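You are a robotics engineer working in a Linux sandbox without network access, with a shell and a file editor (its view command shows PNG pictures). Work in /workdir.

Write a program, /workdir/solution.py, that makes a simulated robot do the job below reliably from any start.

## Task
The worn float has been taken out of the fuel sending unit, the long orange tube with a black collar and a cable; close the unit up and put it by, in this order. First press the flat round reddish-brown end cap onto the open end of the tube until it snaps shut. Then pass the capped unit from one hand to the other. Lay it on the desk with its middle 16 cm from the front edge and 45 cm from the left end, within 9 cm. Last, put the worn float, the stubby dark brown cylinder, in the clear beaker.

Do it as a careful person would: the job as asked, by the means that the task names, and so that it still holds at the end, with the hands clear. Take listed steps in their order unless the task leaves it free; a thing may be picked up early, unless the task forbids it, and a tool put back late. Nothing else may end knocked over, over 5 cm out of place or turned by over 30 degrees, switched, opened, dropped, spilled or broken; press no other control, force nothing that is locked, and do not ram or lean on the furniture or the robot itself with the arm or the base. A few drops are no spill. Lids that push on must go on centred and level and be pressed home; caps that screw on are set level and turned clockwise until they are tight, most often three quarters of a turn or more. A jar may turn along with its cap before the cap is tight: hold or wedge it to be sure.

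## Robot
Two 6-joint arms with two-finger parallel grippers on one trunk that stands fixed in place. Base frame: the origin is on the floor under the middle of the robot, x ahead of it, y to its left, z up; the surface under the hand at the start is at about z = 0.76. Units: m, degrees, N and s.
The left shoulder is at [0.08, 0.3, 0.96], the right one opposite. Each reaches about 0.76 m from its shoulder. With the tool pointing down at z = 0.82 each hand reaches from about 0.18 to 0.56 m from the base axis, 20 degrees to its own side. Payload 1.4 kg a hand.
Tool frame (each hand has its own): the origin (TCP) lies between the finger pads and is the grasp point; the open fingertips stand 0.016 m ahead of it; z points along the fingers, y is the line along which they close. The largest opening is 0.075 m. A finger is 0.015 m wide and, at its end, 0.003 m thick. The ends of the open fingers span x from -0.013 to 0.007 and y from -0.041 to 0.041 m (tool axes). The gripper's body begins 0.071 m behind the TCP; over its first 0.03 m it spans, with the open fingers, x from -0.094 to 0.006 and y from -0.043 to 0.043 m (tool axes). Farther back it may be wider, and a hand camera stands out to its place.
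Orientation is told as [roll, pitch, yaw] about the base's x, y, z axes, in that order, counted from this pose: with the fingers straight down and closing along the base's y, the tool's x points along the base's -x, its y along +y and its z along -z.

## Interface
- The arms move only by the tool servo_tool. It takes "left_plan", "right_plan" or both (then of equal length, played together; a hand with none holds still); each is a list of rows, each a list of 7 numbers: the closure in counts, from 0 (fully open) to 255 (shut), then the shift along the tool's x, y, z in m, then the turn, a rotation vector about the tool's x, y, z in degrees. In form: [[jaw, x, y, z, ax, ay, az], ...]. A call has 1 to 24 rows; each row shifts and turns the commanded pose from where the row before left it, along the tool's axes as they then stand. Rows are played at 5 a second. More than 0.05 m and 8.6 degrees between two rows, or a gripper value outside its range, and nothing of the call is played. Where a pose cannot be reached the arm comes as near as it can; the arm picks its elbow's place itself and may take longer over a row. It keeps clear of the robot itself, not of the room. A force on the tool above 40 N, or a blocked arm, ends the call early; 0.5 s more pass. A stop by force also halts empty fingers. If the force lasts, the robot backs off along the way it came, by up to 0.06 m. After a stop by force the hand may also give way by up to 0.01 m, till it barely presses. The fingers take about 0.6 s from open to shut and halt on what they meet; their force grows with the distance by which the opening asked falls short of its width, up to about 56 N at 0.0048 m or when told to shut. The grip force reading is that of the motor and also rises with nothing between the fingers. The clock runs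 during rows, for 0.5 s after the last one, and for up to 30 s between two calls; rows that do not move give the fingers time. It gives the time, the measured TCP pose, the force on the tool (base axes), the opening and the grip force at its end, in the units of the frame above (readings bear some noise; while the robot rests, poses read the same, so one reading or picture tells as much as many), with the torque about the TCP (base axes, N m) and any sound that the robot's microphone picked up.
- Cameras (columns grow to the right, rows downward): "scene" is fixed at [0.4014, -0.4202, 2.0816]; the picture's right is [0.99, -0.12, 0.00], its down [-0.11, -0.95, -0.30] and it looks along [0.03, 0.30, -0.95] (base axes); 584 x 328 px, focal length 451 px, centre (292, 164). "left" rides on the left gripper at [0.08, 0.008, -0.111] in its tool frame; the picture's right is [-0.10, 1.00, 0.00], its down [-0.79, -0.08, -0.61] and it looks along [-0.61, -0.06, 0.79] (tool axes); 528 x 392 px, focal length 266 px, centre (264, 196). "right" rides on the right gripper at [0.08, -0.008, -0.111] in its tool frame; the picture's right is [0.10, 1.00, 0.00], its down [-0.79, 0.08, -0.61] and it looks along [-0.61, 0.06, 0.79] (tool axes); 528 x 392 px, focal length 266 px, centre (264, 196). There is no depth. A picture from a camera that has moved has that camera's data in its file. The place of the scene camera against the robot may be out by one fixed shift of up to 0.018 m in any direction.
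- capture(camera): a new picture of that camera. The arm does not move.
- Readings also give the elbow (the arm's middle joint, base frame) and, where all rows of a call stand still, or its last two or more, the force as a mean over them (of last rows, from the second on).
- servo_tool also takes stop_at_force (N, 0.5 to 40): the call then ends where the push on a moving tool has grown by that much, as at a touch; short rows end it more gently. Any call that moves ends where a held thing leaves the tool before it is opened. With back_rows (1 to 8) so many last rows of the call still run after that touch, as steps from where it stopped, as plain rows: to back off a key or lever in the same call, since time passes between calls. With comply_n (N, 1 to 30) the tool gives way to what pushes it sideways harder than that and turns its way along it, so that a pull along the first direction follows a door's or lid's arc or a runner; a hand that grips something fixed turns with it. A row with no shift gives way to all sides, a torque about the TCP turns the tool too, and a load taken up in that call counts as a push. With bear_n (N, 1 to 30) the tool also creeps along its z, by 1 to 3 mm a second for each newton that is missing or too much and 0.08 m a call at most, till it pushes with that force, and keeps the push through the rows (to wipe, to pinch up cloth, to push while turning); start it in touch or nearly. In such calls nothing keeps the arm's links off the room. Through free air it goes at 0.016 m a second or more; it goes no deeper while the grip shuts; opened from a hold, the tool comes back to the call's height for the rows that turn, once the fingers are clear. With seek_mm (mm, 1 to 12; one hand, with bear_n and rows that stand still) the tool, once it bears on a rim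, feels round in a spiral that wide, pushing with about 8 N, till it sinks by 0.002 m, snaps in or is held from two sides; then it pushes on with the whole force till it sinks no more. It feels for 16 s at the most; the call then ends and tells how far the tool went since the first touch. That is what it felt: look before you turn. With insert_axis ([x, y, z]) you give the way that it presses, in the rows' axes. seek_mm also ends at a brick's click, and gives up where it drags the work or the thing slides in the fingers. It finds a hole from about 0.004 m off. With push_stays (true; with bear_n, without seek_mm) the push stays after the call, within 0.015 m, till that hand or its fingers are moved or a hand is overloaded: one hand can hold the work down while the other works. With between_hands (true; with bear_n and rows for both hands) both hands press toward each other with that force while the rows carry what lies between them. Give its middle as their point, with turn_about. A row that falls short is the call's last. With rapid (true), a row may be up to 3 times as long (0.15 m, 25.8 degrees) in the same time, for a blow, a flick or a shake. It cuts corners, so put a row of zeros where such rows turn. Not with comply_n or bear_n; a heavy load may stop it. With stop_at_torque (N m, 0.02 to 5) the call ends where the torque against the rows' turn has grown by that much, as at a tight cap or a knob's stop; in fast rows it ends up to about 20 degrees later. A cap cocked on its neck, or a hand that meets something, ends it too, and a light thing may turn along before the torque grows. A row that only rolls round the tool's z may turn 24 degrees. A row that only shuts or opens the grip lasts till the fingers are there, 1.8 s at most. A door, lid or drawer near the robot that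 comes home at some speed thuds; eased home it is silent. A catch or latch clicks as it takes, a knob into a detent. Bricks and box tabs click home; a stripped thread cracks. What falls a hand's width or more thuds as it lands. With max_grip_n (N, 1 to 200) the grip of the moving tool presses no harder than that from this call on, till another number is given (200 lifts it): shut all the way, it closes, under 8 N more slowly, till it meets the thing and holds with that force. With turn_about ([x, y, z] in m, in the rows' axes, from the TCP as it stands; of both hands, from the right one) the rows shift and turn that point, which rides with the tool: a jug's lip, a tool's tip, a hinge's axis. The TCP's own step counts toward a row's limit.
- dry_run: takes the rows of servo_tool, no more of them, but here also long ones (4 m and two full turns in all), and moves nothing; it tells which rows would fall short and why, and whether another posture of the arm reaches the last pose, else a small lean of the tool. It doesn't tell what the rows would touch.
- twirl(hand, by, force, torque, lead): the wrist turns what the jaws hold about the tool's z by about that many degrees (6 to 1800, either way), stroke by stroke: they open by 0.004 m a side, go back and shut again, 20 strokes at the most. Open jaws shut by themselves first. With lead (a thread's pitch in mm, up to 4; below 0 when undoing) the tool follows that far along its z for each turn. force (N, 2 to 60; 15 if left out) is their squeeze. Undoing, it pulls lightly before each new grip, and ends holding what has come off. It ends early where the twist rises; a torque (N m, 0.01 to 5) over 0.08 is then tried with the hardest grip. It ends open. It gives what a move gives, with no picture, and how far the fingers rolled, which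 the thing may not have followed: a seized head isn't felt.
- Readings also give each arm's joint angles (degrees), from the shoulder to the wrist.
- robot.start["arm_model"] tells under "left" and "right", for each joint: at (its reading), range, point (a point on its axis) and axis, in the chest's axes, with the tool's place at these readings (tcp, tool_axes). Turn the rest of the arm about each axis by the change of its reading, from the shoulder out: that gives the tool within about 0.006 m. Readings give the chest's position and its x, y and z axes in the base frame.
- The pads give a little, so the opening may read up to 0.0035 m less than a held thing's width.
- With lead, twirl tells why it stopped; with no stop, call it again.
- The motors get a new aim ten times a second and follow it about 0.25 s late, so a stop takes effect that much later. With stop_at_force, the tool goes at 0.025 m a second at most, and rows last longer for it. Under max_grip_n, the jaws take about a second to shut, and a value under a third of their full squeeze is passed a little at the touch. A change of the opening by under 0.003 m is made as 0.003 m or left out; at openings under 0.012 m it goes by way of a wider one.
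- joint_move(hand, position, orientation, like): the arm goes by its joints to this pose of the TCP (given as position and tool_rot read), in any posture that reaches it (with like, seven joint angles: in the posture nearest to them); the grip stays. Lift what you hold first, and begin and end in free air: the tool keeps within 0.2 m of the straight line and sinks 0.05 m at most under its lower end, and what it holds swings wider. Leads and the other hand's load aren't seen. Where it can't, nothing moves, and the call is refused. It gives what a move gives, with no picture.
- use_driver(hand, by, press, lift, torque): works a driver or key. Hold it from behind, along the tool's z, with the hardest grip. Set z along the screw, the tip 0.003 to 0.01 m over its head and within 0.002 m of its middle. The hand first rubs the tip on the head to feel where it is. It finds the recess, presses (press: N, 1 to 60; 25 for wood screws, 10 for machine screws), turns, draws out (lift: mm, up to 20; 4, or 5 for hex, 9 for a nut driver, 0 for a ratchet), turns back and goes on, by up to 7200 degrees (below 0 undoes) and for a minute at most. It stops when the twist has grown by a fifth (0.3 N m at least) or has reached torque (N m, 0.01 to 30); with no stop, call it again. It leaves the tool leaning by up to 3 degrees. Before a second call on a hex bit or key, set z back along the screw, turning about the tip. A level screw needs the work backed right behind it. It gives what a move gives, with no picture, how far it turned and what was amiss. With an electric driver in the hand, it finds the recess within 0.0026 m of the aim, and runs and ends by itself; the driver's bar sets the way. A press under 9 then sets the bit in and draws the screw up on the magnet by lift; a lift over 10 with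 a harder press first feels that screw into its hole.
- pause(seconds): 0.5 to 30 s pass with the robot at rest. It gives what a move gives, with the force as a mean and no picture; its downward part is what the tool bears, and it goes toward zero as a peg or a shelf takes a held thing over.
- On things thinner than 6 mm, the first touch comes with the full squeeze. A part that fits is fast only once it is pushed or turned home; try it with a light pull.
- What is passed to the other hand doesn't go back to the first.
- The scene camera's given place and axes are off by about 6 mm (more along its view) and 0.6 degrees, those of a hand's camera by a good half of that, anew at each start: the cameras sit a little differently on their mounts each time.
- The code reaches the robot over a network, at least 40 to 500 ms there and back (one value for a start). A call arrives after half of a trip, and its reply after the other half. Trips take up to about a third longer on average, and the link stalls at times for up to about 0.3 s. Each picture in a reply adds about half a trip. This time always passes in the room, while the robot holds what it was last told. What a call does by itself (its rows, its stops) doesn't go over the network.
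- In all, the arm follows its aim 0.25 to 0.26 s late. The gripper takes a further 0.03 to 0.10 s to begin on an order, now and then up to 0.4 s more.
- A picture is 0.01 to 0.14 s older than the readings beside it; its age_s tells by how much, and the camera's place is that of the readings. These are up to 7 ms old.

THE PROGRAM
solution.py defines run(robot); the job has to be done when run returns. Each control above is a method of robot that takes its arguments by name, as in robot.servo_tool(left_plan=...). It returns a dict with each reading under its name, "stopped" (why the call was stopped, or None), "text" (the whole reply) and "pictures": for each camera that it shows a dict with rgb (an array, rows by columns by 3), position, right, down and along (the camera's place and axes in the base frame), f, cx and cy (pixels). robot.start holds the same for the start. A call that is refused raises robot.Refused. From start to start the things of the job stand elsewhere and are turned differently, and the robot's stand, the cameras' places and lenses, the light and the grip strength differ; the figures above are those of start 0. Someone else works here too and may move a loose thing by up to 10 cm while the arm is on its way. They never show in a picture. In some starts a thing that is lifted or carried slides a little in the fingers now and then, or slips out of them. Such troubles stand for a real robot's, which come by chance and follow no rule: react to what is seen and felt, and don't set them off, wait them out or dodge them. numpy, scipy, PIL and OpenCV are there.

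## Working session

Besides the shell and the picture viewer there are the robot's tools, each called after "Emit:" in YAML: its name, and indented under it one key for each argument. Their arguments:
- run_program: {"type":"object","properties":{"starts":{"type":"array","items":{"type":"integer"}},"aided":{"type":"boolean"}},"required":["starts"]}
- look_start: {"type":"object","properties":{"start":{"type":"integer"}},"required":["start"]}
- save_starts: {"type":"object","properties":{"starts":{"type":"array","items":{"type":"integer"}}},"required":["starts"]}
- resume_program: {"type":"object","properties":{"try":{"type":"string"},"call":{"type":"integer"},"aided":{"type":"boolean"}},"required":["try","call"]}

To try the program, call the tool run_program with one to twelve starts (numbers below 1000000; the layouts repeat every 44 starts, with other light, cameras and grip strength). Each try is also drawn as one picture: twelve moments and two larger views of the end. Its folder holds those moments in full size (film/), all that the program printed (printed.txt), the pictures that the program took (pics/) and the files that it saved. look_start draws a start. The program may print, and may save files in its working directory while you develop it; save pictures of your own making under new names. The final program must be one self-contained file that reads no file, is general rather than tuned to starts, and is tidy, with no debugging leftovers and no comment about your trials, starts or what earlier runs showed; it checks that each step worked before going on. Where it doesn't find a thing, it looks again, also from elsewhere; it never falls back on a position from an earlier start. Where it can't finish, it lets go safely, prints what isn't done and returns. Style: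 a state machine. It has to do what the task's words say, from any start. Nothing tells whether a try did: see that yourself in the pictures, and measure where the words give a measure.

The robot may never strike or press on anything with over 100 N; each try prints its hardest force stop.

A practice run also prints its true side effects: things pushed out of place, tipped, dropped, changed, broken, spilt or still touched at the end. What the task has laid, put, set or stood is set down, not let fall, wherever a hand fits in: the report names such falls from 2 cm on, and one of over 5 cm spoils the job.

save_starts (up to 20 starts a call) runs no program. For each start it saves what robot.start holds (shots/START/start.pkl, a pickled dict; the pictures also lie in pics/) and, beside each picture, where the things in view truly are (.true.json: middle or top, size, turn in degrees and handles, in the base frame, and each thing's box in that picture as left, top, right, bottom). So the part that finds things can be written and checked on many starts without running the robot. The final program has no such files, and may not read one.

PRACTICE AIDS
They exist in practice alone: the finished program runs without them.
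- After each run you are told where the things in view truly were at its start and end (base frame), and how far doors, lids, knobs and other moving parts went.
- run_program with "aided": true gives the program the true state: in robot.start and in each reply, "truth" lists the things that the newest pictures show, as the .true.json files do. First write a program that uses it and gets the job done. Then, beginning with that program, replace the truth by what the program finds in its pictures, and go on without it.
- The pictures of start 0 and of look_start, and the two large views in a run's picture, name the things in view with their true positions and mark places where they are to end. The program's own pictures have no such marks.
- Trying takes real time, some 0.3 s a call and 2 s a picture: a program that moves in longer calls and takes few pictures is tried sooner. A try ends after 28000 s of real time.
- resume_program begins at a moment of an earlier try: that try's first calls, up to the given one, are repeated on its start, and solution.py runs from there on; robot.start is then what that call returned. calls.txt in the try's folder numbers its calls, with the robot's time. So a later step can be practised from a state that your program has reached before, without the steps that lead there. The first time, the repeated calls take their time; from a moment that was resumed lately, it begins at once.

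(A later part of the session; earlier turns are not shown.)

View /workdir/v/m.png

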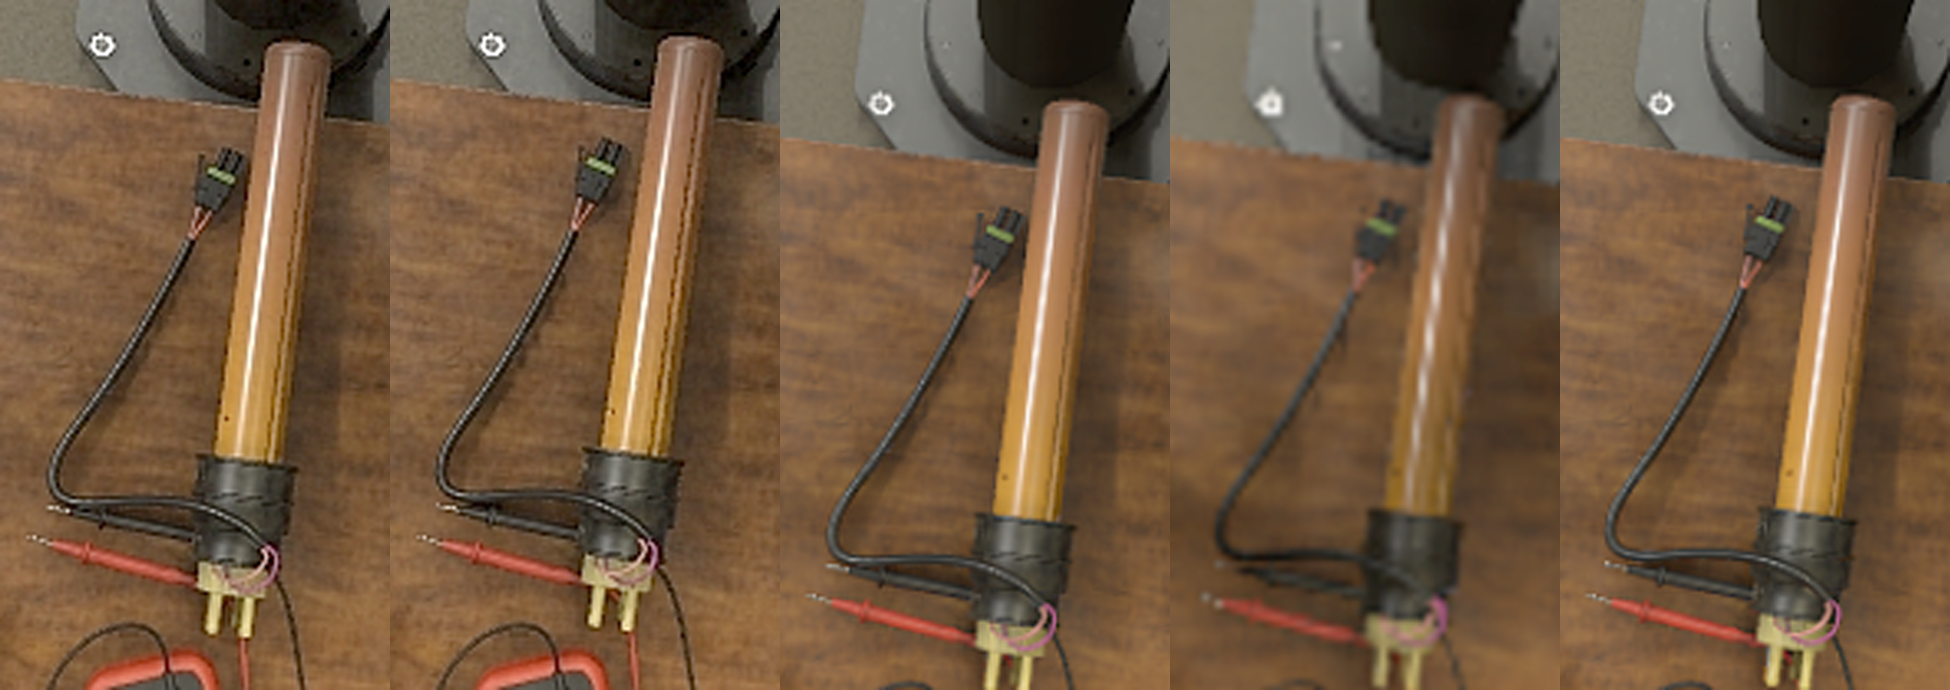

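```bash
cd /workdir && ls && wc -l src/* solution.py && cat src/e_job.py
```

```text
build.sh
dev
pics
runs
shots
solution.py
src
start0
v
   131 src/a_geometry.py
   260 src/b_robot.py
   243 src/c_vision.py
   281 src/d_finders.py
   619 src/e_job.py
    20 src/x_collect.py
    19 src/x_probe.py
    21 src/x_slip.py
    19 src/x_test.py
    12 src/x_window.py
    37 src/y_debug.py
  1512 solution.py
  3174 total
# ---------------------------------------------------------------- the desk

TIPS = np.array([-0.002, 0.0, FINGERTIP_Z])
TUBE_SEAT = np.array([0.0, 0.0, -0.005])
LENS = np.array([0.08, 0.0, -0.111])
TRAVEL_Z = 0.93


def cheapest(options, possible, what):
    """The first of the (cost, option) pairs, by cost, that is possible."""
    for _, option in sorted(options, key=lambda pair: pair[0]):
        if possible(option):
            return option
    raise OutOfReach(f"no pose is within reach {what}")


def from_above(arm, anchor):
    """Ways to bring a point of the hand onto a thing's top, or astride the float if that lies on its side.
    Each way is a cost and a function from the thing's sighting to the hand's pose."""
    def way(swing, lean):
        def pose(seen):
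            if seen.axis[2] > -0.5:
                return Pose.placing(anchor, seen.at(FLOAT.shape.length / 2) + 0.004 * UP, tool_axes(seen.axis, lean))
            return Pose.placing(anchor, seen.face, tool_axes(heading(arm.outward(seen.face) + swing), lean))
        return pose
    return [(abs(swing) / 90 + abs(lean - 21) / 12, way(swing, lean))
            for swing in range(-90, 91, 15) for lean in (0, 10, 21, 30, 40, 50)]


def astride(arm):
    """Ways to grip the unit where it balances."""
    def way(lean, roll):
        return lambda seen: Pose.placing(TUBE_SEAT, seen.at(BALANCE), tool_axes(-seen.axis, lean, roll * arm.sign))
    return [(abs(lean - 12) / 5 + abs(roll - 6) / 10, way(lean, roll))
            for lean in (0, 6, 12, 17, 22, 26) for roll in (-10, 0, 6, 12, 25, 35, 45)]


def holding_unit(held, depth, point, forward, roll):
    """The pose of a hand that brings the tube, `depth` from its collar, to a point, the collar lying `forward`."""
    return Pose.placing(held.at(depth), point, tool_axes(forward, -np.degrees(np.arcsin(held.axis[2])), roll))


def taking_over(tube, depth):
    """The pose in which the right hand grips the tube from the side."""
    return Pose.placing(TUBE_SEAT, tube.at(depth), tool_axes(-tube.axis, 22, -67))


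def capping(held, mouth, gap):
    """The pose of a hand that holds the cap square before the tube's mouth."""
    axes = tool_axes(heading(azimuth_of(mouth.axis)), 78)
    return Pose.placing(held.at(CAP.shape.length), mouth.at(-gap), turn_between(axes @ held.axis, mouth.axis) @ axes)


def peeking(held, mouth, gap):
    """The same pose, raised by as much as the camera needs to see the mouth past the cap."""
    lens = LENS - held.at(CAP.shape.length)
    shown = gap * (np.linalg.norm(across(lens, held.axis)) - CAP.radius) / -(lens @ held.axis)
    return capping(held, mouth, gap).shifted(max(0.031 - shown, 0) * unit(across(UP, mouth.axis)))


def travel(arm, goal, height=TRAVEL_Z, pace=1.0):
    """Up, across and down."""
    def raised(pose):
        return pose.shifted(UP * max(height - pose.position[2], 0))
    arm.move(raised(arm.aim), raised(goal), goal, pace=pace)


def aside(arm, swing, reach, height, lean):
    """A pose that is swung by so many degrees to the arm's own side."""
    way = heading(swing * arm.sign)
    return Pose(arm.shoulder + reach * way + height * UP, tool_axes(way, lean))


class Desk:
    """What is known of the desk and of the things on it, and how the arms get to them."""

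    def __init__(self, rig):
        self.rig = rig
        self.frame = None
        self.places = {}
        self.misses = collections.Counter()

    @property
    def goal(self):
        return self.frame.to_room([GOAL_FROM_LEFT, GOAL_FROM_FRONT, 0])

    def park(self, *arms):
        """Swing arms out of the scene camera's view of the desk."""
        ways = {}
        for arm in arms:
            reach = across(arm.aim.position - arm.shoulder, UP)
            unfold = UP * max(0.95 - arm.aim.position[2], 0) + unit(reach) * max(0.27 - np.linalg.norm(reach), 0)
            ways[arm] = arm.aim.shifted(unfold), aside(arm, 55, 0.28, 0.96, 0)
            if np.linalg.norm(reach) < 0.2:
                arm.swing_to(ways[arm][0])
        self.rig.move(ways)

    def wide_views(self, arm):
        """Views of the desk: the scene camera's, then the hand's on a far sweep and on a near one."""
        self.park(arm)
        yield self.rig.look()
        for swings, reach, lean in (((30, 5, -20, -45), 0.33, 15), ((-40, -10, 20, 50), 0.28, 3)):
            for swing in swings:
                arm.move(aside(arm, swing, reach, 1.02, lean), rest=1)
                yield arm.look()

    def find_corner(self):
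        """Set the desk's frame: its origin is the front left corner, x runs along the front edge and y inward."""
        front = None
        for view in self.wide_views(self.rig.left):
            plan = Plan(view, view.origin + 0.3 * view.axes[:, 2], DESK_Z, min(view.origin[2] - DESK_Z, 1.1), 0.004)
            front = front or find_edge(plan, np.arange(-70, 70, 0.5))
            if front:
                inward, offset = front
                depth, along = plan.points @ inward - offset, np.cross(inward, UP)
                end = find_edge(plan, azimuth_of(along) + np.arange(-8, 8.1, 0.5), (depth > 0) & (depth < 0.7))
                if end:
                    corner = np.linalg.solve([inward, end[0], UP], [offset, end[1], DESK_Z])
                    self.frame = Pose(corner, np.column_stack([along, inward, UP]))
                    return
        raise Setback("the desk's front left corner is not to be seen")

    def guesses(self, view, thing):
        """Where on the near part of the desk a view seems to show a thing, the likeliest place first."""
        return [guess for guess in thing.guesses(view, self.frame.to_room([0.55, 0.0, 0]), 0.5)
                if -0.03 < self.frame.to_tool(guess.face)[1] < 0.4]

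    def scan(self, *things):
        """Note where the scene camera shows these things, near where they were last. Gives those that it shows."""
        view, shown = self.rig.look(), {}
        for thing in things:
            for guess in self.guesses(view, thing):
                taken = any(np.linalg.norm(guess.face - other.face) < 0.035 for other in shown.values())
                if not taken and np.linalg.norm(guess.face - self.places.get(thing, guess).face) < 0.14:
                    shown.setdefault(thing, guess)
        [note('scan', thing.name, guess) for thing, guess in shown.items()]  #D
        self.places.update(shown)
        return shown

    def tightness(self, points, margin, *ignored):
        """By how much points come nearer than a margin to the things on the desk."""
        worst = 0.0
        for thing, seen in self.places.items():
            tops, radius = thing.posts(seen)
            for top in tops if thing not in ignored else ():
                gaps = np.maximum(np.linalg.norm((points - top)[:, :2], axis=1) - radius, points[:, 2] - top[2])
                worst = max(worst, margin - gaps.min())
        return worst

    def hints(self, arm, thing):
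        if thing in self.places:
            yield self.places[thing]
        for view in self.wide_views(arm):
            yield from self.guesses(view, thing)[:2]

    def best_way(self, arm, thing, ways, gap):
        """The cheapest way to a thing that is within reach and keeps the hand and its sight clear of the others."""
        seen, body, options = self.places[thing], hand_points(arm.opening), []
        if thing is FLOAT and self.tightness(seen.face[None], 0, FLOAT, UNIT) > 0:
            raise OutOfReach("the fingers do not fit between the float and the beaker")
        for cost, way in ways:
            swept = np.vstack([way(seen).backed_off(step).to_room(body) for step in np.linspace(0, gap, 8)])
            sight = way(seen).to_room(np.linspace(LENS, TIPS, 12))
            hindrance = (150 * self.tightness(swept, 0.02, thing)) ** 2 + 60 * self.tightness(sight, 0.015, thing)
            options.append((cost + hindrance, way))
        return cheapest(options, lambda way: arm.reaches(way(seen), way(seen).backed_off(gap)), "of the " + thing.name)

    def look_at(self, arm, thing):
        """Look at a thing from the hand. Gives how far it is from where it was thought to be, or None if unseen."""
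        found = thing.find(arm.masked(arm.look()), self.places[thing])
        note('close', thing.name, found, found and (found.face - self.places[thing].face) * 1e3)  #D
        if found is None:
            return None
        before, self.places[thing] = self.places[thing], found
        return np.linalg.norm(found.face - before.face) if found.axis @ before.axis > 0.9 else np.inf

    def follow(self, arm, thing, ways, gaps):
        """Go toward a thing along the fingers, looking anew at each gap. Begin again if it has moved, and from
        another side if it is lost from sight."""
        for _ in range(5):
            way = self.best_way(arm, thing, ways, gaps[0])
            travel(arm, way(self.places[thing]).backed_off(gaps[0]))
            for gap in gaps:
                if gap != gaps[0]:
                    arm.settle(way(self.places[thing]).backed_off(gap), 0.004, 2)
                moved = self.look_at(arm, thing)
                if moved is None and gap == gaps[0]:
                    return None
                if moved is None:
                    ways = [(cost + (np.linalg.norm(arm.aim.step_to(other(self.places[thing]))[1]) < 25), other)
                            for cost, other in ways]
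                if moved is None or moved > 0.01 + 0.2 * gap:
                    arm.move(arm.aim.backed_off(gaps[0] - gap))
                    break
            else:
                return way
        return None

    def close_in(self, arm, thing, ways, gaps):
        """Bring a hand close to a thing, searching for it if need be. Gives the way that was taken."""
        for self.places[thing] in self.hints(arm, thing):
            with contextlib.suppress(OutOfReach):
                way = self.follow(arm, thing, ways, gaps)
                if way:
                    return way
        self.places.pop(thing, None)
        self.misses[arm, thing] += 1
        raise Setback(f"the {thing.name} is nowhere within the {arm.side} hand's reach")


# ---------------------------------------------------------------- the job

MOST_SETBACKS = 7
# How far above the mouth the cap is aimed, for each try at pressing it on.
CAP_LIFTS = (0.001, 0.0025, 0.0, 0.004, 0.001, -0.002)
STEPS = {"cap": "press the cap onto the tube", "pass": "pass the unit to the other hand",
         "lay": "lay the unit at its place", "float": "put the float in the beaker"}


class Job:
    """The state machine: each state does one step, checks it, and gives the next state."""

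    def __init__(self, robot):
        self.rig = Rig(robot)
        self.left, self.right = self.rig.left, self.rig.right
        self.desk = Desk(self.rig)
        self.done = set()
        self.mouth = None
        self.cap_lifts = itertools.cycle(CAP_LIFTS)
        self.resting = {}

    # -------- helpers

    def see_load(self, arm, shift, lean, least_support):
        """Look how a thing lies in the hand, as it may have slid or swivelled between the pads. Gives the view."""
        arm.check_load()
        view, pads = arm.look(), -arm.held.face @ arm.held.axis
        found = arm.load.shape.fit(view, arm.held.in_room(arm.pose), shift, shift, lean, pivot=max(pads, 0))
        note(arm.load.name, 'in', arm.side, arm.opening, found.in_tool(arm.pose), 'was', arm.held)  #D
        if found.support > least_support:
            arm.held = found.in_tool(arm.pose)
        return view

    def pick_up(self, arm, thing, *squeezes):
        arm.grip(thing, self.desk.places[thing], *squeezes)
        self.resting[arm] = arm.pose
        arm.weight = thing.weight
        arm.move(arm.aim.shifted(0.028 * UP), pace=0.4)
        arm.check_load()
        if arm.force[2] < -18:
            self.rig.ease({arm: 0})
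            arm.open(arm.opening + 0.014)
            raise Setback(f"the {thing.name} is stuck fast and would have to be forced", self.give_up)
        del self.desk.places[thing]

    def set_down(self, arm):
        """Lower what a hand holds until the desk bears it, let go and draw back."""
        thing = arm.load
        arm.settle(self.resting[arm].shifted(0.015 * UP), 0.004, 2, pace=0.4)
        slack = arm.pose.position[2] - arm.aim.position[2]
        for _ in range(12):
            arm.move(arm.aim.shifted(-0.006 * UP), pace=0.2)
            note('lower', (arm.pose.position - self.resting[arm].position) * 1e3, arm.pose.position[2] - arm.aim.position[2] - slack, self.rig.reading[arm.side + '_contact_force'])  #D
            if arm.pose.position[2] - arm.aim.position[2] - slack > 0.009 + 0.002 * arm.weight:
                break
        self.rig.ease({arm: 0})
        self.desk.places[thing] = arm.held.in_room(arm.pose)
        arm.open(arm.opening + 0.014)
        arm.move(arm.aim.backed_off(0.14), pace=0.6)

    def put_back(self, arm):
        """Set a hand's load down where it came from, and clear the way."""
        if arm.holds(arm.load):
            arm.weight = arm.load.weight
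            travel(arm, self.resting[arm].shifted(0.05 * UP), pace=0.6)
            self.set_down(arm)
            self.desk.park(arm)

    def float_arms(self):
        """Both arms, the better one for the float first: it has missed less, has the float, or is nearer."""
        spots = [self.desk.places[thing].face for thing in (FLOAT, BEAKER) if thing in self.desk.places]
        return sorted((self.right, self.left), key=lambda arm: (
            self.desk.misses[arm, FLOAT] + self.desk.misses[arm, BEAKER], arm.load is not FLOAT,
            max((np.linalg.norm(spot - arm.shoulder) for spot in spots), default=0)))

    def see_mouth(self, gap, tries, doubt, lean):
        """Look at the cap and at the mouth beyond it, stepping aside if need be. Gives how far the mouth was off."""
        arm, leftward = self.right, np.cross(UP, self.mouth.axis)
        for way in (0 * UP, UP, -leftward, leftward):
            arm.settle(peeking(arm.held, self.mouth, gap).shifted((0.011 + gap / 5) * way), 0.001 + gap / 20, tries)
            view = arm.masked(self.see_load(arm, 0.002, 2, 0.7))
            found = MOUTH.centred_on_hole(view, MOUTH.fit(view, self.mouth, doubt, doubt, lean))
            mouth_note(self, found)  #D
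            if found.support > 0.75:
                before, self.mouth = self.mouth, found
                return np.linalg.norm(found.face - before.face)
        raise Setback("the tube's mouth is not to be seen")

    def unit_is_at_goal(self):
        return np.linalg.norm((self.desk.places[UNIT].at(MIDDLE) - self.desk.goal)[:2]) < GOAL_RADIUS - 0.015
< truncated lines 324-355 >
...self.done:
            return self.put_float if self.float_arms()[0].load is FLOAT else self.take_float
        return None

    def recover(self):
        """Find out what each hand still holds, and draw the hands back, the empty ones first and all the way."""
        if self.right.load is CAP and "snap" in self.rig.heard:
            return self.check_cap
        if self.left.holds(UNIT) and self.right.load is UNIT:
            self.right.open()
        for arm in sorted((self.right, self.left), key=lambda arm: arm.holds(arm.load)):
            arm.push = np.zeros(3)
            arm.move(arm.pose, rest=2)
            if arm.jaw == 255 and not arm.holds(arm.load):
                arm.open(arm.opening + 0.008)
            arm.move(arm.aim.backed_off(0.05 if arm.load else 0.1), pace=0.4)
            if not arm.load:
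                self.desk.park(arm)
        if self.right.load is UNIT:
            self.done.add("pass")
        return self.choose_step

    def take_cap(self):
        arm = self.right
        self.put_back(self.left)
        arm.open(0.064)
        way = self.desk.close_in(arm, CAP, from_above(arm, TIPS), (0.14, 0.06, 0.018))
        arm.settle(way(self.desk.places[CAP]), 0.0015)
        arm.move(arm.aim.shifted(-0.012 * UP), pace=0.15)
        self.pick_up(arm, CAP, 20, 200)
        arm.move(arm.aim.backed_off(0.1))
        self.see_load(arm, 0.003, 4, 0.6)
        travel(arm, aside(arm, 10, 0.38, TRAVEL_Z, 21))
        self.desk.scan(UNIT, FLOAT, BEAKER)
        return self.choose_step

    def take_unit(self):
        arm = self.right if "pass" in self.done else self.left
        arm.open()
        way = self.desk.close_in(arm, UNIT, astride(arm), (0.15, 0.07, 0.03))
        arm.settle(way(self.desk.places[UNIT]), 0.002, 3, pace=0.3)
        self.pick_up(arm, UNIT, 20, 200)
        arm.move(arm.aim.shifted(0.09 * UP), pace=0.5)
        self.see_load(arm, 0.003, 3, 0.4)
        return self.choose_step

    def brace_unit(self):
        """Tilt the unit, mouth up, and rest its other end on the desk, so that it stands firm against the push."""
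        left, right, options = self.left, self.right, []
        for x, y, swing in itertools.product(np.arange(-0.12, 0.07, 0.03), np.arange(-0.06, 0.16, 0.03), (0, 12, 24)):
            mouth = Sighting(np.array([0.38 + x, 0.075 + y, DESK_Z + 0.216]), heading(60 + swing, -33))
            pose = holding_unit(left.held, BALANCE, mouth.at(TUBE_LENGTH - BALANCE), heading(60 + swing, -41), 10)
            foot = self.desk.frame.to_tool(mouth.at(UNIT_LENGTH))
            if 0.05 < foot[0] < 0.38 and 0.05 < foot[1] < 0.3:
                tightness = self.desk.tightness(mouth.at(np.linspace(0, UNIT_LENGTH, 12)), 0.07)
                options.append((np.hypot(x, y) + swing / 400 + 3 * tightness, (pose, mouth)))
        braced, self.mouth = cheapest(options, lambda option: left.reaches(option[0]) and right.reaches(
            *(capping(right.held, option[1], gap) for gap in (-0.02, 0.07))), "for pressing the cap on")
        note('brace', self.mouth)  #D
        left.weight = UNIT.weight
        left.move(braced.shifted(0.05 * UP), pace=0.6)
        self.rig.bear({left: (0, 0)}, 2)
        left.settle(braced, 0.004, 2, pace=0.3)
        left.check_load()
        staged = capping(right.held, self.mouth, 0.07)
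        travel(right, staged.shifted(0.1 * heading(azimuth_of(self.mouth.axis) - 110)), staged.position[2])
        return self.line_up_cap

    def line_up_cap(self):
        """Bring the cap before the mouth, judging both in the same pictures."""
        self.see_mouth(gap=0.07, tries=2, doubt=0.018, lean=5.5)
        for _ in range(4):
            if self.see_mouth(gap=0.03, tries=5, doubt=0.006, lean=3) < 0.005:
                return self.centre_cap
        raise Setback("the tube's mouth does not keep still")

    def centre_cap(self):
        """Lead the cap into the mouth, trimming its place on the way until the picture shows it centred."""
        arm, axis, lift = self.right, self.mouth.axis, next(self.cap_lifts) * UP
        leftward = unit(np.cross(UP, axis))
        arm.settle(capping(arm.held, self.mouth, 0.014).shifted(lift))
        for gap, looks in ((0.005, 6), (0.002, 3)):
            arm.settle(capping(arm.held, self.mouth, gap).shifted(lift), 0.0012)
            for _ in range(looks):
                found = TUBE_END.tracked(arm.masked(arm.look()), self.mouth)
                mouth_note(self, found)  #D
                if found.support > 0.6:
                    self.mouth = Sighting(found.face, axis)
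                goal = capping(arm.held, self.mouth, gap).position + lift
                miss = across(goal - arm.pose.position, axis)
                if abs(miss @ leftward) < 0.0007 and np.linalg.norm(miss) < 0.0016:
                    break
                arm.trim(goal, axis)
        return self.press_cap

    def press_cap(self):
        """Press with both hands against each other, harder and harder, until the snap is heard."""
        left, right = self.left, self.right
        start = right.pose.position
        note('trimmed', 0.004, np.zeros(3))  #D
        for force in range(3, 34, 3):
            push = force * self.mouth.axis
            self.rig.bear({left: (-push, 0), right: (push + 0.06 * force * UP, 0)}, 3)
            force == 6 and right.look()  #D
            note('push', force, left.pose.position * 1e3, right.pose.position * 1e3, self.rig.heard)  #D
            skidded = np.linalg.norm(across(right.pose.position - start, self.mouth.axis)) > 0.012
            if skidded or "snap" in self.rig.heard:
                break
        right.look()  #D
        self.rig.ease({left: 0, right: 0})
        if "snap" not in self.rig.heard:
            right.move(right.aim.shifted(-0.04 * self.mouth.axis), pace=0.3)
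            raise Setback("the cap did not snap shut", self.line_up_cap)
        return self.check_cap

    def check_cap(self):
        """Let the cap go, and see that the tube's mouth no longer shows."""
        arm = self.right
        cap = arm.held.in_room(arm.pose)
        self.done.add("cap")
        self.rig.heard = ""
        arm.open()
        arm.move(arm.aim.shifted(-0.06 * self.mouth.axis), pace=0.5)
        view = arm.look()
        capped, bare = CAP.shape.fit(view, cap, 0.008, 0.008, 5), MOUTH.fit(view, self.mouth, 0.008, 0.008, 5)
        note('capped', capped, bare)  #D
        arm.move(arm.aim.shifted(0.12 * heading(azimuth_of(self.mouth.axis) - 130)))
        if bare.support > max(capped.support + 0.1, 0.8):
            self.done.remove("cap")
            raise Setback("the cap did not stay on the tube")
        return self.choose_step

    def offer_unit(self):
        """Hold the unit level before the right hand, with the left hand rolled out of its way."""
        left, right, options = self.left, self.right, []
        self.see_load(left, 0.003, 4, 0.4)
        for x, y, swing in itertools.product(np.arange(-0.12, 0.05, 0.04), np.arange(0, 0.25, 0.04), (0, -15, 15, 30)):
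            forward, seat = heading(10 + swing), np.array([0.46 + x, 0.07 + y, 0.96])
            tube = Sighting(seat + BALANCE * forward, -forward)
            trespass = max(self.desk.frame.to_tool(tube.face)[0] - GOAL_FROM_LEFT, 0)
            options.append((np.hypot(x, y) + abs(swing) / 300 + 3 * trespass,
                            (holding_unit(left.held, BALANCE, seat, forward, 45), taking_over(tube, BALANCE + 0.05))))
        giving, taking = cheapest(options, lambda poses: left.reaches(poses[0]) and right.reaches(
            poses[1].backed_off(-0.02), poses[1].backed_off(0.1)), "for passing the unit")
        note('pass', giving.position, taking.position)  #D
        right.open()
        travel(right, taking.backed_off(0.17))
        self.rig.bear({left: (0, UNIT.weight)}, 2)
        left.move(left.aim.shifted(0.05 * UP), giving, pace=0.6)
        return self.take_over

    def take_over(self):
        """Grip the tube beside the left hand. A grip that is narrower than the left one's has caught only its edge."""
        left, right = self.left, self.right
        self.see_load(left, 0.003, 4, 0.4)
        tube, width = left.held.in_room(left.pose), left.opening
        depth = (left.pose.position - tube.face) @ tube.axis + 0.05
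        for gap, doubt, lean in ((0.09, 0.012, 4), (0.045, 0.004, 1.5)):
            right.settle(taking_over(tube, depth).backed_off(gap), 0.004, 2)
            found = UNIT.shape.fit(right.look(), tube, doubt, doubt, lean, pivot=depth)
            note('unit by right', gap, found, (found.face - tube.face) * 1e3)  #D
            if found.support < 0.35 or np.linalg.norm(across(found.at(depth) - tube.face, tube.axis)) > 3.5 * doubt:
                raise Setback("the right hand does not see the unit")
            tube = found
        right.settle(taking_over(tube, depth), 0.002, 3, pace=0.5)
        right.grip(UNIT, tube, 20, 200)
        note('openings', width, left.opening, right.opening)  #D
        if right.opening < width - 0.001:
            raise Setback("the right hand has no sure hold of the unit")
        self.resting[right] = right.pose.shifted((UNIT.level - tube.face[2]) * UP)
        return self.give_over

    def give_over(self):
        left, right = self.left, self.right
        self.rig.ease({left: 0, right: UNIT.weight})
        left.open()
        left.move(left.aim.backed_off(0.1), pace=0.5)
        right.check_load()
        self.done.add("pass")
        self.desk.park(left)
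        return self.choose_step

    def lay_unit(self):
        """Lay it collar first, a little left of the goal: let go, it may roll to the right onto its heavy side."""
        arm, frame, options = self.right, self.desk.frame, []
        body, along = hand_points(0.058), np.linspace(-0.5, 0.5, 12)[:, None] * UNIT_LENGTH
        for x, y, swing, roll in itertools.product((-0.04, -0.025, 0, 0.025, 0.045), (-0.02, 0, 0.02),
                                                   range(-60, 51, 10), (-12, -25, -35, -45)):
            middle = frame.to_room([GOAL_FROM_LEFT + x, GOAL_FROM_FRONT + y, 0.031])
            forward = heading(azimuth_of(frame.axes[:, 1]) + swing, -3)
            hand = holding_unit(arm.held, MIDDLE, middle, forward, roll).to_room(body)
            tube_and_cable = middle + along * forward + 0.03 * frame.axes[:, 0]
            tightness = self.desk.tightness(hand, 0.03) + self.desk.tightness(tube_and_cable, 0.08) / 2
            options.append((np.hypot(x + 0.025, y) + abs(swing - 10) / 800 + abs(roll + 25) / 600 + 4 * tightness,
                            (middle, forward, roll)))
        lying = cheapest(options, lambda lying: arm.reaches(holding_unit(arm.held, MIDDLE, *lying)),
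                         "for laying the unit down")
        note('lay', frame.to_tool(lying[0]), azimuth_of(lying[1]), lying[2])  #D
        self.resting[arm] = holding_unit(arm.held, MIDDLE, *lying)
        arm.move(self.resting[arm].shifted(0.13 * UP), self.resting[arm].shifted(0.05 * UP), pace=0.6)
        self.see_load(arm, 0.002, 3, 0.6)
        self.resting[arm] = holding_unit(arm.held, MIDDLE, *lying)
        self.set_down(arm)
        return self.check_unit

    def check_unit(self):
        """See that the unit lies at its place; if the scene camera leaves doubt, look from the hand."""
        self.done.discard("lay")
        self.desk.park(self.right, self.left)
        if UNIT not in self.desk.scan(UNIT, FLOAT, BEAKER) or not self.unit_is_at_goal():
            self.desk.close_in(self.right, UNIT, astride(self.right), (0.15,))
            if not self.unit_is_at_goal():
                raise Setback("the unit does not lie at its place", self.take_unit)
            self.desk.park(self.right)
        note('laid', (self.desk.places[UNIT].at(MIDDLE) - self.desk.goal) * 1e3)  #D
        self.done.add("lay")
        return self.choose_step

    def take_float(self):
        arm, other = self.float_arms()
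        self.put_back(other)
        arm.open(0.052)
        way = self.desk.close_in(arm, FLOAT, from_above(arm, TIPS + [0.003, 0, 0]), (0.14, 0.06, 0.018))
        arm.settle(way(self.desk.places[FLOAT]).shifted(-0.009 * UP), 0.0015, 5)
        self.pick_up(arm, FLOAT, 30)
        arm.move(arm.aim.backed_off(0.1))
        self.see_load(arm, 0.002, 4, 0.6)
        return self.choose_step

    def put_float(self):
        """Lower the float into the beaker until the fingertips are inside its rim."""
        arm = self.float_arms()[0]
        way = self.desk.close_in(arm, BEAKER, from_above(arm, TIPS), (0.11, 0.05))
        over = way(self.desk.places[BEAKER])
        arm.settle(over.shifted(0.035 * UP), 0.003, 2)
        for height in (0.005, 0.04):
            arm.settle(over.shifted(height * UP), 0.002, 3, pace=0.4)
            moved = self.desk.look_at(arm, BEAKER)
            if moved is not None:
                break
        if moved is None or moved > 0.015:
            raise Setback("the beaker is not under the float")
        over = way(self.desk.places[BEAKER])
        arm.settle(over.shifted(0.002 * UP), 0.002, 3, pace=0.4)
        arm.settle(over.shifted(-0.009 * UP), 0.002, 2, pace=0.2)
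        return self.release_float

    def release_float(self):
        """Let it go, then narrow the fingers before drawing back: spread, they may wedge in the beaker and lift it."""
        arm = self.float_arms()[0]
        for slack in (0.005, 0.009):
            arm.open(2 * FLOAT.radius + slack)
            arm.open(FLOAT.radius)
            if arm.opening < 1.5 * FLOAT.radius:
                break
        arm.move(arm.aim.shifted(0.03 * UP), pace=0.3)
        for step in (0.03, 0.05):
            arm.move(arm.aim.backed_off(step))
            if BEAKER.shows_float(arm.look(), self.desk.places[BEAKER]):
                self.done.add("float")
                return self.check_unit
        raise Setback("the float is not to be seen in the beaker")

    def give_up(self):
        """Put down whatever is held and clear the hands."""
        for arm in sorted((self.right, self.left), key=lambda arm: arm.load is not None):
            with contextlib.suppress(Setback):
                self.put_back(arm)
            with contextlib.suppress(Setback):
                arm.open(arm.opening + 0.008)
                self.desk.park(arm)


def run(robot):
    job = Job(robot)
    state, setbacks = job.survey, collections.Counter()
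    while state:
        TAG[0] = state.__name__; state == job.choose_step or note('STATE', state.__name__)  #D
        try:
            state = state()
        except Setback as setback:
            print(f"{state.__name__}: {setback.reason}")
            note('SETBACK', setback.reason)  #D
            setbacks[state] += 1
            state = job.give_up if setbacks[state] > MOST_SETBACKS else setback.next_state or job.recover
    for step, words in STEPS.items():
        if step not in job.done:
            print("Not done:", words)
```

```bash
cd /workdir && sed -n 318,360p src/e_job.py && cat src/d_finders.py
```

```text
                self.desk.close_in(self.right, BEAKER, from_above(self.right, TIPS), (0.11,))
            self.desk.park(self.right)
        return self.choose_step

    def choose_step(self):
        if self.desk.frame is None:
            return self.survey
        if "cap" not in self.done and self.right.load is not CAP:
            return self.take_cap
        if "lay" not in self.done and UNIT not in (self.left.load, self.right.load):
            return self.take_unit
        for step, state in (("cap", self.brace_unit), ("pass", self.offer_unit), ("lay", self.lay_unit)):
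            if step not in self.done:
                return state
        if "float" not in self.done:
            return self.put_float if self.float_arms()[0].load is FLOAT else self.take_float
        return None

    def recover(self):
        """Find out what each hand still holds, and draw the hands back, the empty ones first and all the way."""
        if self.right.load is CAP and "snap" in self.rig.heard:
            return self.check_cap
        if self.left.holds(UNIT) and self.right.load is UNIT:
            self.right.open()
        for arm in sorted((self.right, self.left), key=lambda arm: arm.holds(arm.load)):
            arm.push = np.zeros(3)
            arm.move(arm.pose, rest=2)
            if arm.jaw == 255 and not arm.holds(arm.load):
                arm.open(arm.opening + 0.008)
            arm.move(arm.aim.backed_off(0.05 if arm.load else 0.1), pace=0.4)
            if not arm.load:
                self.desk.park(arm)
        if self.right.load is UNIT:
            self.done.add("pass")
        return self.choose_step

    def take_cap(self):
        arm = self.right
        self.put_back(self.left)
        arm.open(0.064)
        way = self.desk.close_in(arm, CAP, from_above(arm, TIPS), (0.14, 0.06, 0.018))
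        arm.settle(way(self.desk.places[CAP]), 0.0015)
        arm.move(arm.aim.shifted(-0.012 * UP), pace=0.15)
# ---------------------------------------------------------------- finding things

def likeness(tone, tint, spread):
    return np.exp(-0.5 * (((tone - tint) / spread) ** 2).sum(-1))


class Plan:
    """A view redrawn from straight above, as if all that it shows lay at one height."""

    def __init__(self, view, middle, height, extent, cell=0.002):
        steps = np.arange(-extent, extent, cell)
        grid = np.meshgrid(middle[0] + steps, middle[1] + steps, [height], indexing="ij")
        self.points, self.cell = np.concatenate(grid, -1), cell
        self.tone = view.tone_at(self.points)
        self.seen = view.sees(self.points)

    def woodiness(self):
        """1 on the desk, also where the light glares on it, and 0 beside it."""
        return np.clip(np.maximum((self.tone[..., 1] + 0.26) / 0.12, (self.tone[..., 0] - 0.5) / 0.2), 0, 1)

    def mean_within(self, values, reach):
        disc = cv2.getStructuringElement(cv2.MORPH_ELLIPSE, (2 * int(reach / self.cell) + 1,) * 2)
        return cv2.filter2D(values, -1, disc / disc.sum())

    def blobs(self, values, radius):
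        return self.mean_within(values, 0.85 * radius) - 1.2 * self.mean_within(values, 2.6 * radius)

    def rings(self, radius):
        brightness = np.where(self.seen, self.tone[..., 0], np.nan).astype(np.float32)
        brightness = cv2.GaussianBlur(brightness, (0, 0), 0.7)
        total = 0
        for way in circle(np.zeros(3), 1, count=28)[:, :2]:
            inner, on, outer = (np.roll(brightness, np.round(way * (radius / self.cell + step)).astype(int), (0, 1))
                                for step in (-3, 0, 3))
            dip = np.fmax(np.minimum(inner, outer) - on, 0)
            total += dip / (dip + 0.03) / 28
        return total

    def peaks(self, score, least, count):
        """The best places, as (score, point)."""
        tops = (score == ndimage.maximum_filter(score, int(0.04 / self.cell))) & (score > least)
        return sorted(zip(score[tops], self.points[tops]), key=lambda peak: -peak[0])[:count]


class Tube(Cylinder):
    """The unit's tube, placed by where it leaves the black collar."""

    def colour_score(self, view, face, axis):
        def blackness(points):
            return np.clip((-view.tone_at(points)[..., 1] - 0.1) / 0.2, 0, 1)

        side = unit(np.cross(axis, view.origin - face))
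        near = np.cross(side, axis)
        ways = np.array([np.cos(angle) * near + np.sin(angle) * side for angle in (-0.7, 0, 0.7)])
        collar, tube = face - 0.004 * axis + 0.03 * ways, face + 0.014 * axis + TUBE_RADIUS * ways
        return 0.15 * (blackness(collar) - blackness(tube)).mean(0)


class Mouth(Cylinder):
    """The tube's open end: a reddish rim round a darker hole."""

    def colour_score(self, view, face, axis):
        spokes = unit(np.cross(axis[:, None], circle(np.zeros(3), 1, axis[0], 10)))
        hole, rim, _ = tones = [view.tone_at(face[:, None] + radius * spokes) for radius in (0.0165, 0.0204, 0.026)]
        red = [np.clip((tone[..., 1] + 0.38) / 0.15, 0, 1) for tone in tones]
        return 0.1 * (2 * np.clip((rim - hole)[..., 0] / 0.25, -1, 1) + red[0] + red[1] - red[2]).mean(-1)

    def centred_on_hole(self, view, found):
        """Highlights shift the outer edges, so the distance is taken from the edge of the hole alone."""
        spokes = circle(np.zeros(3), BORE_RADIUS, found.axis, 96)
        offset, support = refine(view, lambda shift: (found.face + shift[..., None, :] + spokes,
                                                    np.cross(found.axis, spokes)), np.zeros(3), [0.008] * 3)
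        return found._replace(face=found.face + offset) if support > 0.85 and np.linalg.norm(offset) < 0.008 else found


class TubeEnd(Cylinder):
    """What shows of the tube's open end when the cap hides the hole."""

    def tracked(self, view, guess):
        """Where it is when it can only have strayed a little, and mostly sideways."""
        left = unit(np.cross(UP, guess.axis))
        ways, spread = np.array([left, np.cross(guess.axis, left)]), [0.003, 0.001, 0.015, 0.01]

        def placed(params):
            return guess.face + params[..., :2] @ ways, unit(guess.axis + params[..., 2:] @ ways)

        def curves_of(params):
            return self.outline(view.origin, *placed(params))

        params = search(lambda trials, blur: view.edge_score(curves_of(trials), blur), spread, 1500)
        params, support = refine(view, curves_of, params, spread)
        return Sighting(*placed(params), support)


class Thing:
    """A thing of the job. `guesses` tells roughly where a view shows it; `confirm` fits its outline to a guess.
    `level` is the height of its face when it rests on the desk."""

    weight = 0.0

    def find(self, view, expected):
        """Its sighting in a close view, or None. Away from where it is expected it has to show more clearly."""
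        def merit(found):
            astray = np.linalg.norm(found.face - expected.face) > 0.035
            return (found.support - 0.13 * astray) * (abs(found.face[2] - self.level) < 0.035)

        best = self.confirm(view, expected)
        if merit(best) < self.least_support + 0.2:
            guesses = self.guesses(view, expected.face, 0.17)
            best = max([best] + [self.confirm(view, guess) for guess in guesses], key=merit)
        return best if merit(best) > self.least_support else None

    def posts(self, seen):
        """Upright cylinders that stand for it as an obstacle: the middles of their tops, and their radius."""
        return [seen.face], self.radius


class Solid(Thing):
    """A short cylinder of one tint."""

    least_support = 0.62

    def __init__(self, name, shape, tint):
        self.name, self.shape, self.tint = name, shape, np.array(tint)
        self.level, self.radius = DESK_Z + shape.length, shape.radius + shape.flare * shape.length

    def guesses(self, view, middle, extent):
        plan = Plan(view, middle, self.level, extent, 0.0016)
        tinted = likeness(plan.tone, self.tint, (0.7, 0.11, 0.11)) * plan.seen
        blobs = plan.blobs(tinted, self.shape.radius)
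        cells = blobs > max(np.sort(blobs, None)[-6000], 0)
        blur = round(max(0.6, 0.0012 * view.focal / np.linalg.norm(middle - view.origin)), 1)
        score = 0.35 * plan.mean_within(tinted, 0.85 * self.radius) + 0.2 * cv2.blur(plan.woodiness(), (41, 41))
        if cells.any():
            outlines = self.shape.outline(view.origin, plan.points[cells], np.tile(-UP, (cells.sum(), 1)))
            score[cells] += view.edge_score(outlines, blur)
        return [Sighting(point, -UP, merit) for merit, point in plan.peaks(score, 0.7, 4)]

    def confirm(self, view, guess):
        distance = np.linalg.norm(guess.face - view.origin)
        found = self.shape.fit(view, Sighting(guess.face, -UP), 0.003 + self.shape.length / 6, 0.07 * distance, 4, 2)
        return found._replace(support=(found.support - self.off_colour(view, found.face)) * (found.axis[2] < -0.98))

    def off_colour(self, view, middle):
        tint = np.median(view.tone_at(circle(middle, 0.65 * self.shape.radius)), 0)
        return 0.18 * (np.abs(tint - self.tint)[1:] > (0.13, 0.2)).any()


class Float(Solid):
    """The float, which may also lie on its side; its face is then the end that is toward the camera."""

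    def confirm(self, view, guess):
        half = self.shape.length / 2
        middle, trials = guess.at(half), []
        standing = super().confirm(view, Sighting(middle + half * UP, -UP))
        if standing.support > 0.8:
            return standing
        for swing in range(-75, 76, 30):
            axis = heading(azimuth_of(middle - view.origin) + swing)
            found = self.shape.fit(view, Sighting(middle - half * axis, axis), 0.007, 0.012, 10, 1, half)
            edge_on = found.axis @ unit(found.face - view.origin) < 0.25
            support = found.support - self.off_colour(view, found.at(half)) - 0.14 * edge_on
            trials.append(found._replace(support=support * (abs(found.axis[2]) < 0.2)))
        lying = max(trials, key=lambda trial: trial.support)
        return lying if lying.support > max(standing.support + 0.08, 0.7) else standing


class Beaker(Thing):
    """The clear beaker, told by the thin dark line of its rim and by its greyish foot."""

    name, level, radius, least_support = "beaker", DESK_Z + 0.094, 0.0342, 0.52
    tint, foot_radius, foot_depth, least_rim = (-0.03, -0.155, -0.26), 0.029, 0.087, 0.31

    def guesses(self, view, middle, extent):
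        rim, foot = (Plan(view, middle, self.level - depth, extent) for depth in (0, self.foot_depth))
        rings = np.max([rim.rings(self.radius * scale) for scale in (0.88, 0.94, 1, 1.06, 1.12)], 0)
        grey = foot.blobs(likeness(foot.tone, self.tint, (0.25, 0.06, 0.1)) * foot.seen, self.foot_radius)
        score = 0.5 * rings + 0.35 * ndimage.maximum_filter(grey, 7) + 0.2 * cv2.blur(rim.woodiness(), (51, 51))
        cells, spokes = score > max(np.sort(score, None)[-8000], 0.3), circle(np.zeros(3), 1, count=40)
        if cells.any():
            tops, tangents = rim.points[cells][:, None], np.cross(UP, spokes)
            score[cells] += (0.5 * view.line_score((tops + self.radius * spokes, tangents), 0.9)
                             + 0.7 * view.edge_score((tops - 0.089 * UP + 0.031 * spokes, tangents), 0.7))
        return [Sighting(point, -UP, merit) for merit, point in rim.peaks(score, 0.65, 4)]

    def fit(self, view, guess):
        """Gives its sighting, supported by the rim alone, and how well the foot shows."""
        ways, ring = basis(unit(guess.face - view.origin)), circle(np.zeros(3), 1, count=64)

        def placed(params):
            return guess.face + params[..., :3] @ ways, unit(params[..., 3:] @ np.eye(3)[:2] - UP)

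        def rim_and_foot(params, blur):
            face, axis = (part[..., None, :] for part in placed(params))
            spokes = unit(np.cross(axis, ring))
            foot = view.tone_at(face + self.foot_depth * axis + 0.85 * self.foot_radius * spokes[..., ::4, :])
            return (view.line_score((face + self.radius * spokes, np.cross(axis, spokes)), blur),
                    0.3 * likeness(foot, self.tint, (0.3, 0.08, 0.13)).mean(-1))

        spread = [0.005, 0.005, 0.06 * np.linalg.norm(guess.face - view.origin), 0.06, 0.06]
        params = search(lambda trials, blur: sum(rim_and_foot(trials, blur)), spread, 6000)
        rim, foot = rim_and_foot(params, 1.0)
        rim /= max(view.sees(circle(placed(params)[0], self.radius)).mean() + 0.1, 0.65)
        return Sighting(*placed(params), rim), foot

    def confirm(self, view, guess):
        (face, axis, rim), foot = self.fit(view, guess)
        return Sighting(face, axis, (rim + foot) * (rim > self.least_rim and foot > (0.08 if rim > 0.55 else 0.17)))

    def shows_float(self, view, seen):
        """Whether it still stands where it was seen, with a dark grey patch as large as the float over its foot."""
        found, _ = self.fit(view, seen)
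        middle = seen.at(self.foot_depth - FLOAT.radius)
        plan = Plan(view, middle, middle[2], self.foot_radius)
        grey = cv2.blur(likeness(plan.tone, (-0.25, -0.33, -0.4), (0.4, 0.07, 0.13)) * plan.seen, (11, 11))
        inside = np.linalg.norm(plan.points - middle, axis=-1) < 0.022
        return found.support > self.least_rim and grey[inside].max() > 0.5


class Unit(Thing):
    """The sending unit. Its face is where the tube leaves the collar, and its axis runs from there to the mouth."""

    name, level, radius, least_support, weight = "unit", DESK_Z + COLLAR_RADIUS, TUBE_RADIUS, 0.65, 3.2
    shape = Tube(TUBE_RADIUS, TUBE_LENGTH, [(TUBE_RADIUS, 0, 30, 0.42), (COLLAR_RADIUS, 0.005, 48, 0.7)], 60)

    def guesses(self, view, middle, extent):
        plan = Plan(view, middle, DESK_Z + 0.04, extent + 0.05, 0.003)
        black = likeness(plan.tone, (-0.7, -0.42, -0.45), (0.6, 0.14, 0.22)) * plan.seen
        axes = np.array([heading(azimuth, -3) for azimuth in np.arange(0, 360, 1.5)])
        starts = 0.033 * axes + np.linspace(-0.009, 0.009, 7)[:, None, None] * np.cross(UP, axes)
        trials = []
        for darkness, collar in plan.peaks(plan.blobs(black, 0.033), 0.15, 8):
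            body = view.tone_at(collar + axes[:, None] * np.linspace(0.05, 0.28, 12)[:, None])
            score = view.edge_score(self.shape.outline(view.origin, collar + starts, axes), 1.5)
            score = score * (body[..., 1] > -0.25).mean(-1) + 0.2 * darkness
            offset, way = np.unravel_index(score.argmax(), score.shape)
            trials.append(Sighting(collar + starts[offset, way], axes[way], score.max()))
        if not trials:
            return []
        best = max(trials, key=lambda trial: trial.support)
        if np.linalg.norm(best.face - view.origin) > 0.7:
            found = self.shape.fit(view, best, 0.006, 0.001, 1.0, 1)
        else:
            found = self.shape.fit(view, Sighting(best.at(0.02), best.axis), 0.014, 0.025, 4)
        return [found] if found.support > 0.35 else []

    def confirm(self, view, guess):
        doubt = 0.035 * np.linalg.norm(guess.face - view.origin)
        return self.shape.fit(view, guess, doubt, doubt, 4)

    def posts(self, seen):
        return seen.at(np.arange(-0.09, TUBE_LENGTH, 0.03)) + 0.03 * UP, 0.03


CAP = Solid("cap", Cylinder(0.0202, 0.0098, [(0.0202, 0, 48, 1), (0.0039, -0.0008, 12, 1)], 3, flare=0.21),
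            (0.05, -0.07, -0.3))
FLOAT = Float("float", Cylinder(0.016, 0.03, [(0.016, 0, 48, 1)], 12), (-0.15, -0.265, -0.355))
BEAKER, UNIT = Beaker(), Unit()
MOUTH = Mouth(TUBE_RADIUS, 0.10, [(TUBE_RADIUS, 0, 20, 1), (BORE_RADIUS, 0, 72, 1)], 26, far_end=False)
TUBE_END = TubeEnd(TUBE_RADIUS, 0.10, [(TUBE_RADIUS, 0, 30, 0.35)], 26, far_end=False)


def find_edge(plan, azimuths, within=True):
    """The longest straight end of the wood whose inward side faces one of these ways: (inward, offset) or None."""
    wood = cv2.GaussianBlur(plan.woodiness(), (0, 0), 1.5)
    slope = np.stack(np.gradient(wood), -1)
    used = ndimage.binary_erosion(plan.seen, iterations=4) & (np.linalg.norm(slope, axis=-1) > 0.02) & within
    slope, points = slope[used], plan.points[used]
    best, longest = None, 0.15
    for inward in map(heading, azimuths):
        votes = np.maximum(slope @ inward[:2] - 2 * np.abs(slope @ [inward[1], -inward[0]]), 0)
        counts, offsets = np.histogram(points @ inward, np.arange(-1.5, 1.5, plan.cell), weights=votes)
        lengths = np.convolve(counts, [0.5, 0.9, 1, 1.1, 1, 0.9, 0.5], "same") * plan.cell
        if lengths.max() > longest:
            offset = offsets[lengths.argmax()] + plan.cell / 2
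            beyond = plan.seen & within & (np.abs(plan.points @ inward - offset + 0.08) < 0.07)
            if wood[beyond].sum() < 0.3 * beyond.sum():
                best, longest = (inward, offset), lengths.max()
    return best
```

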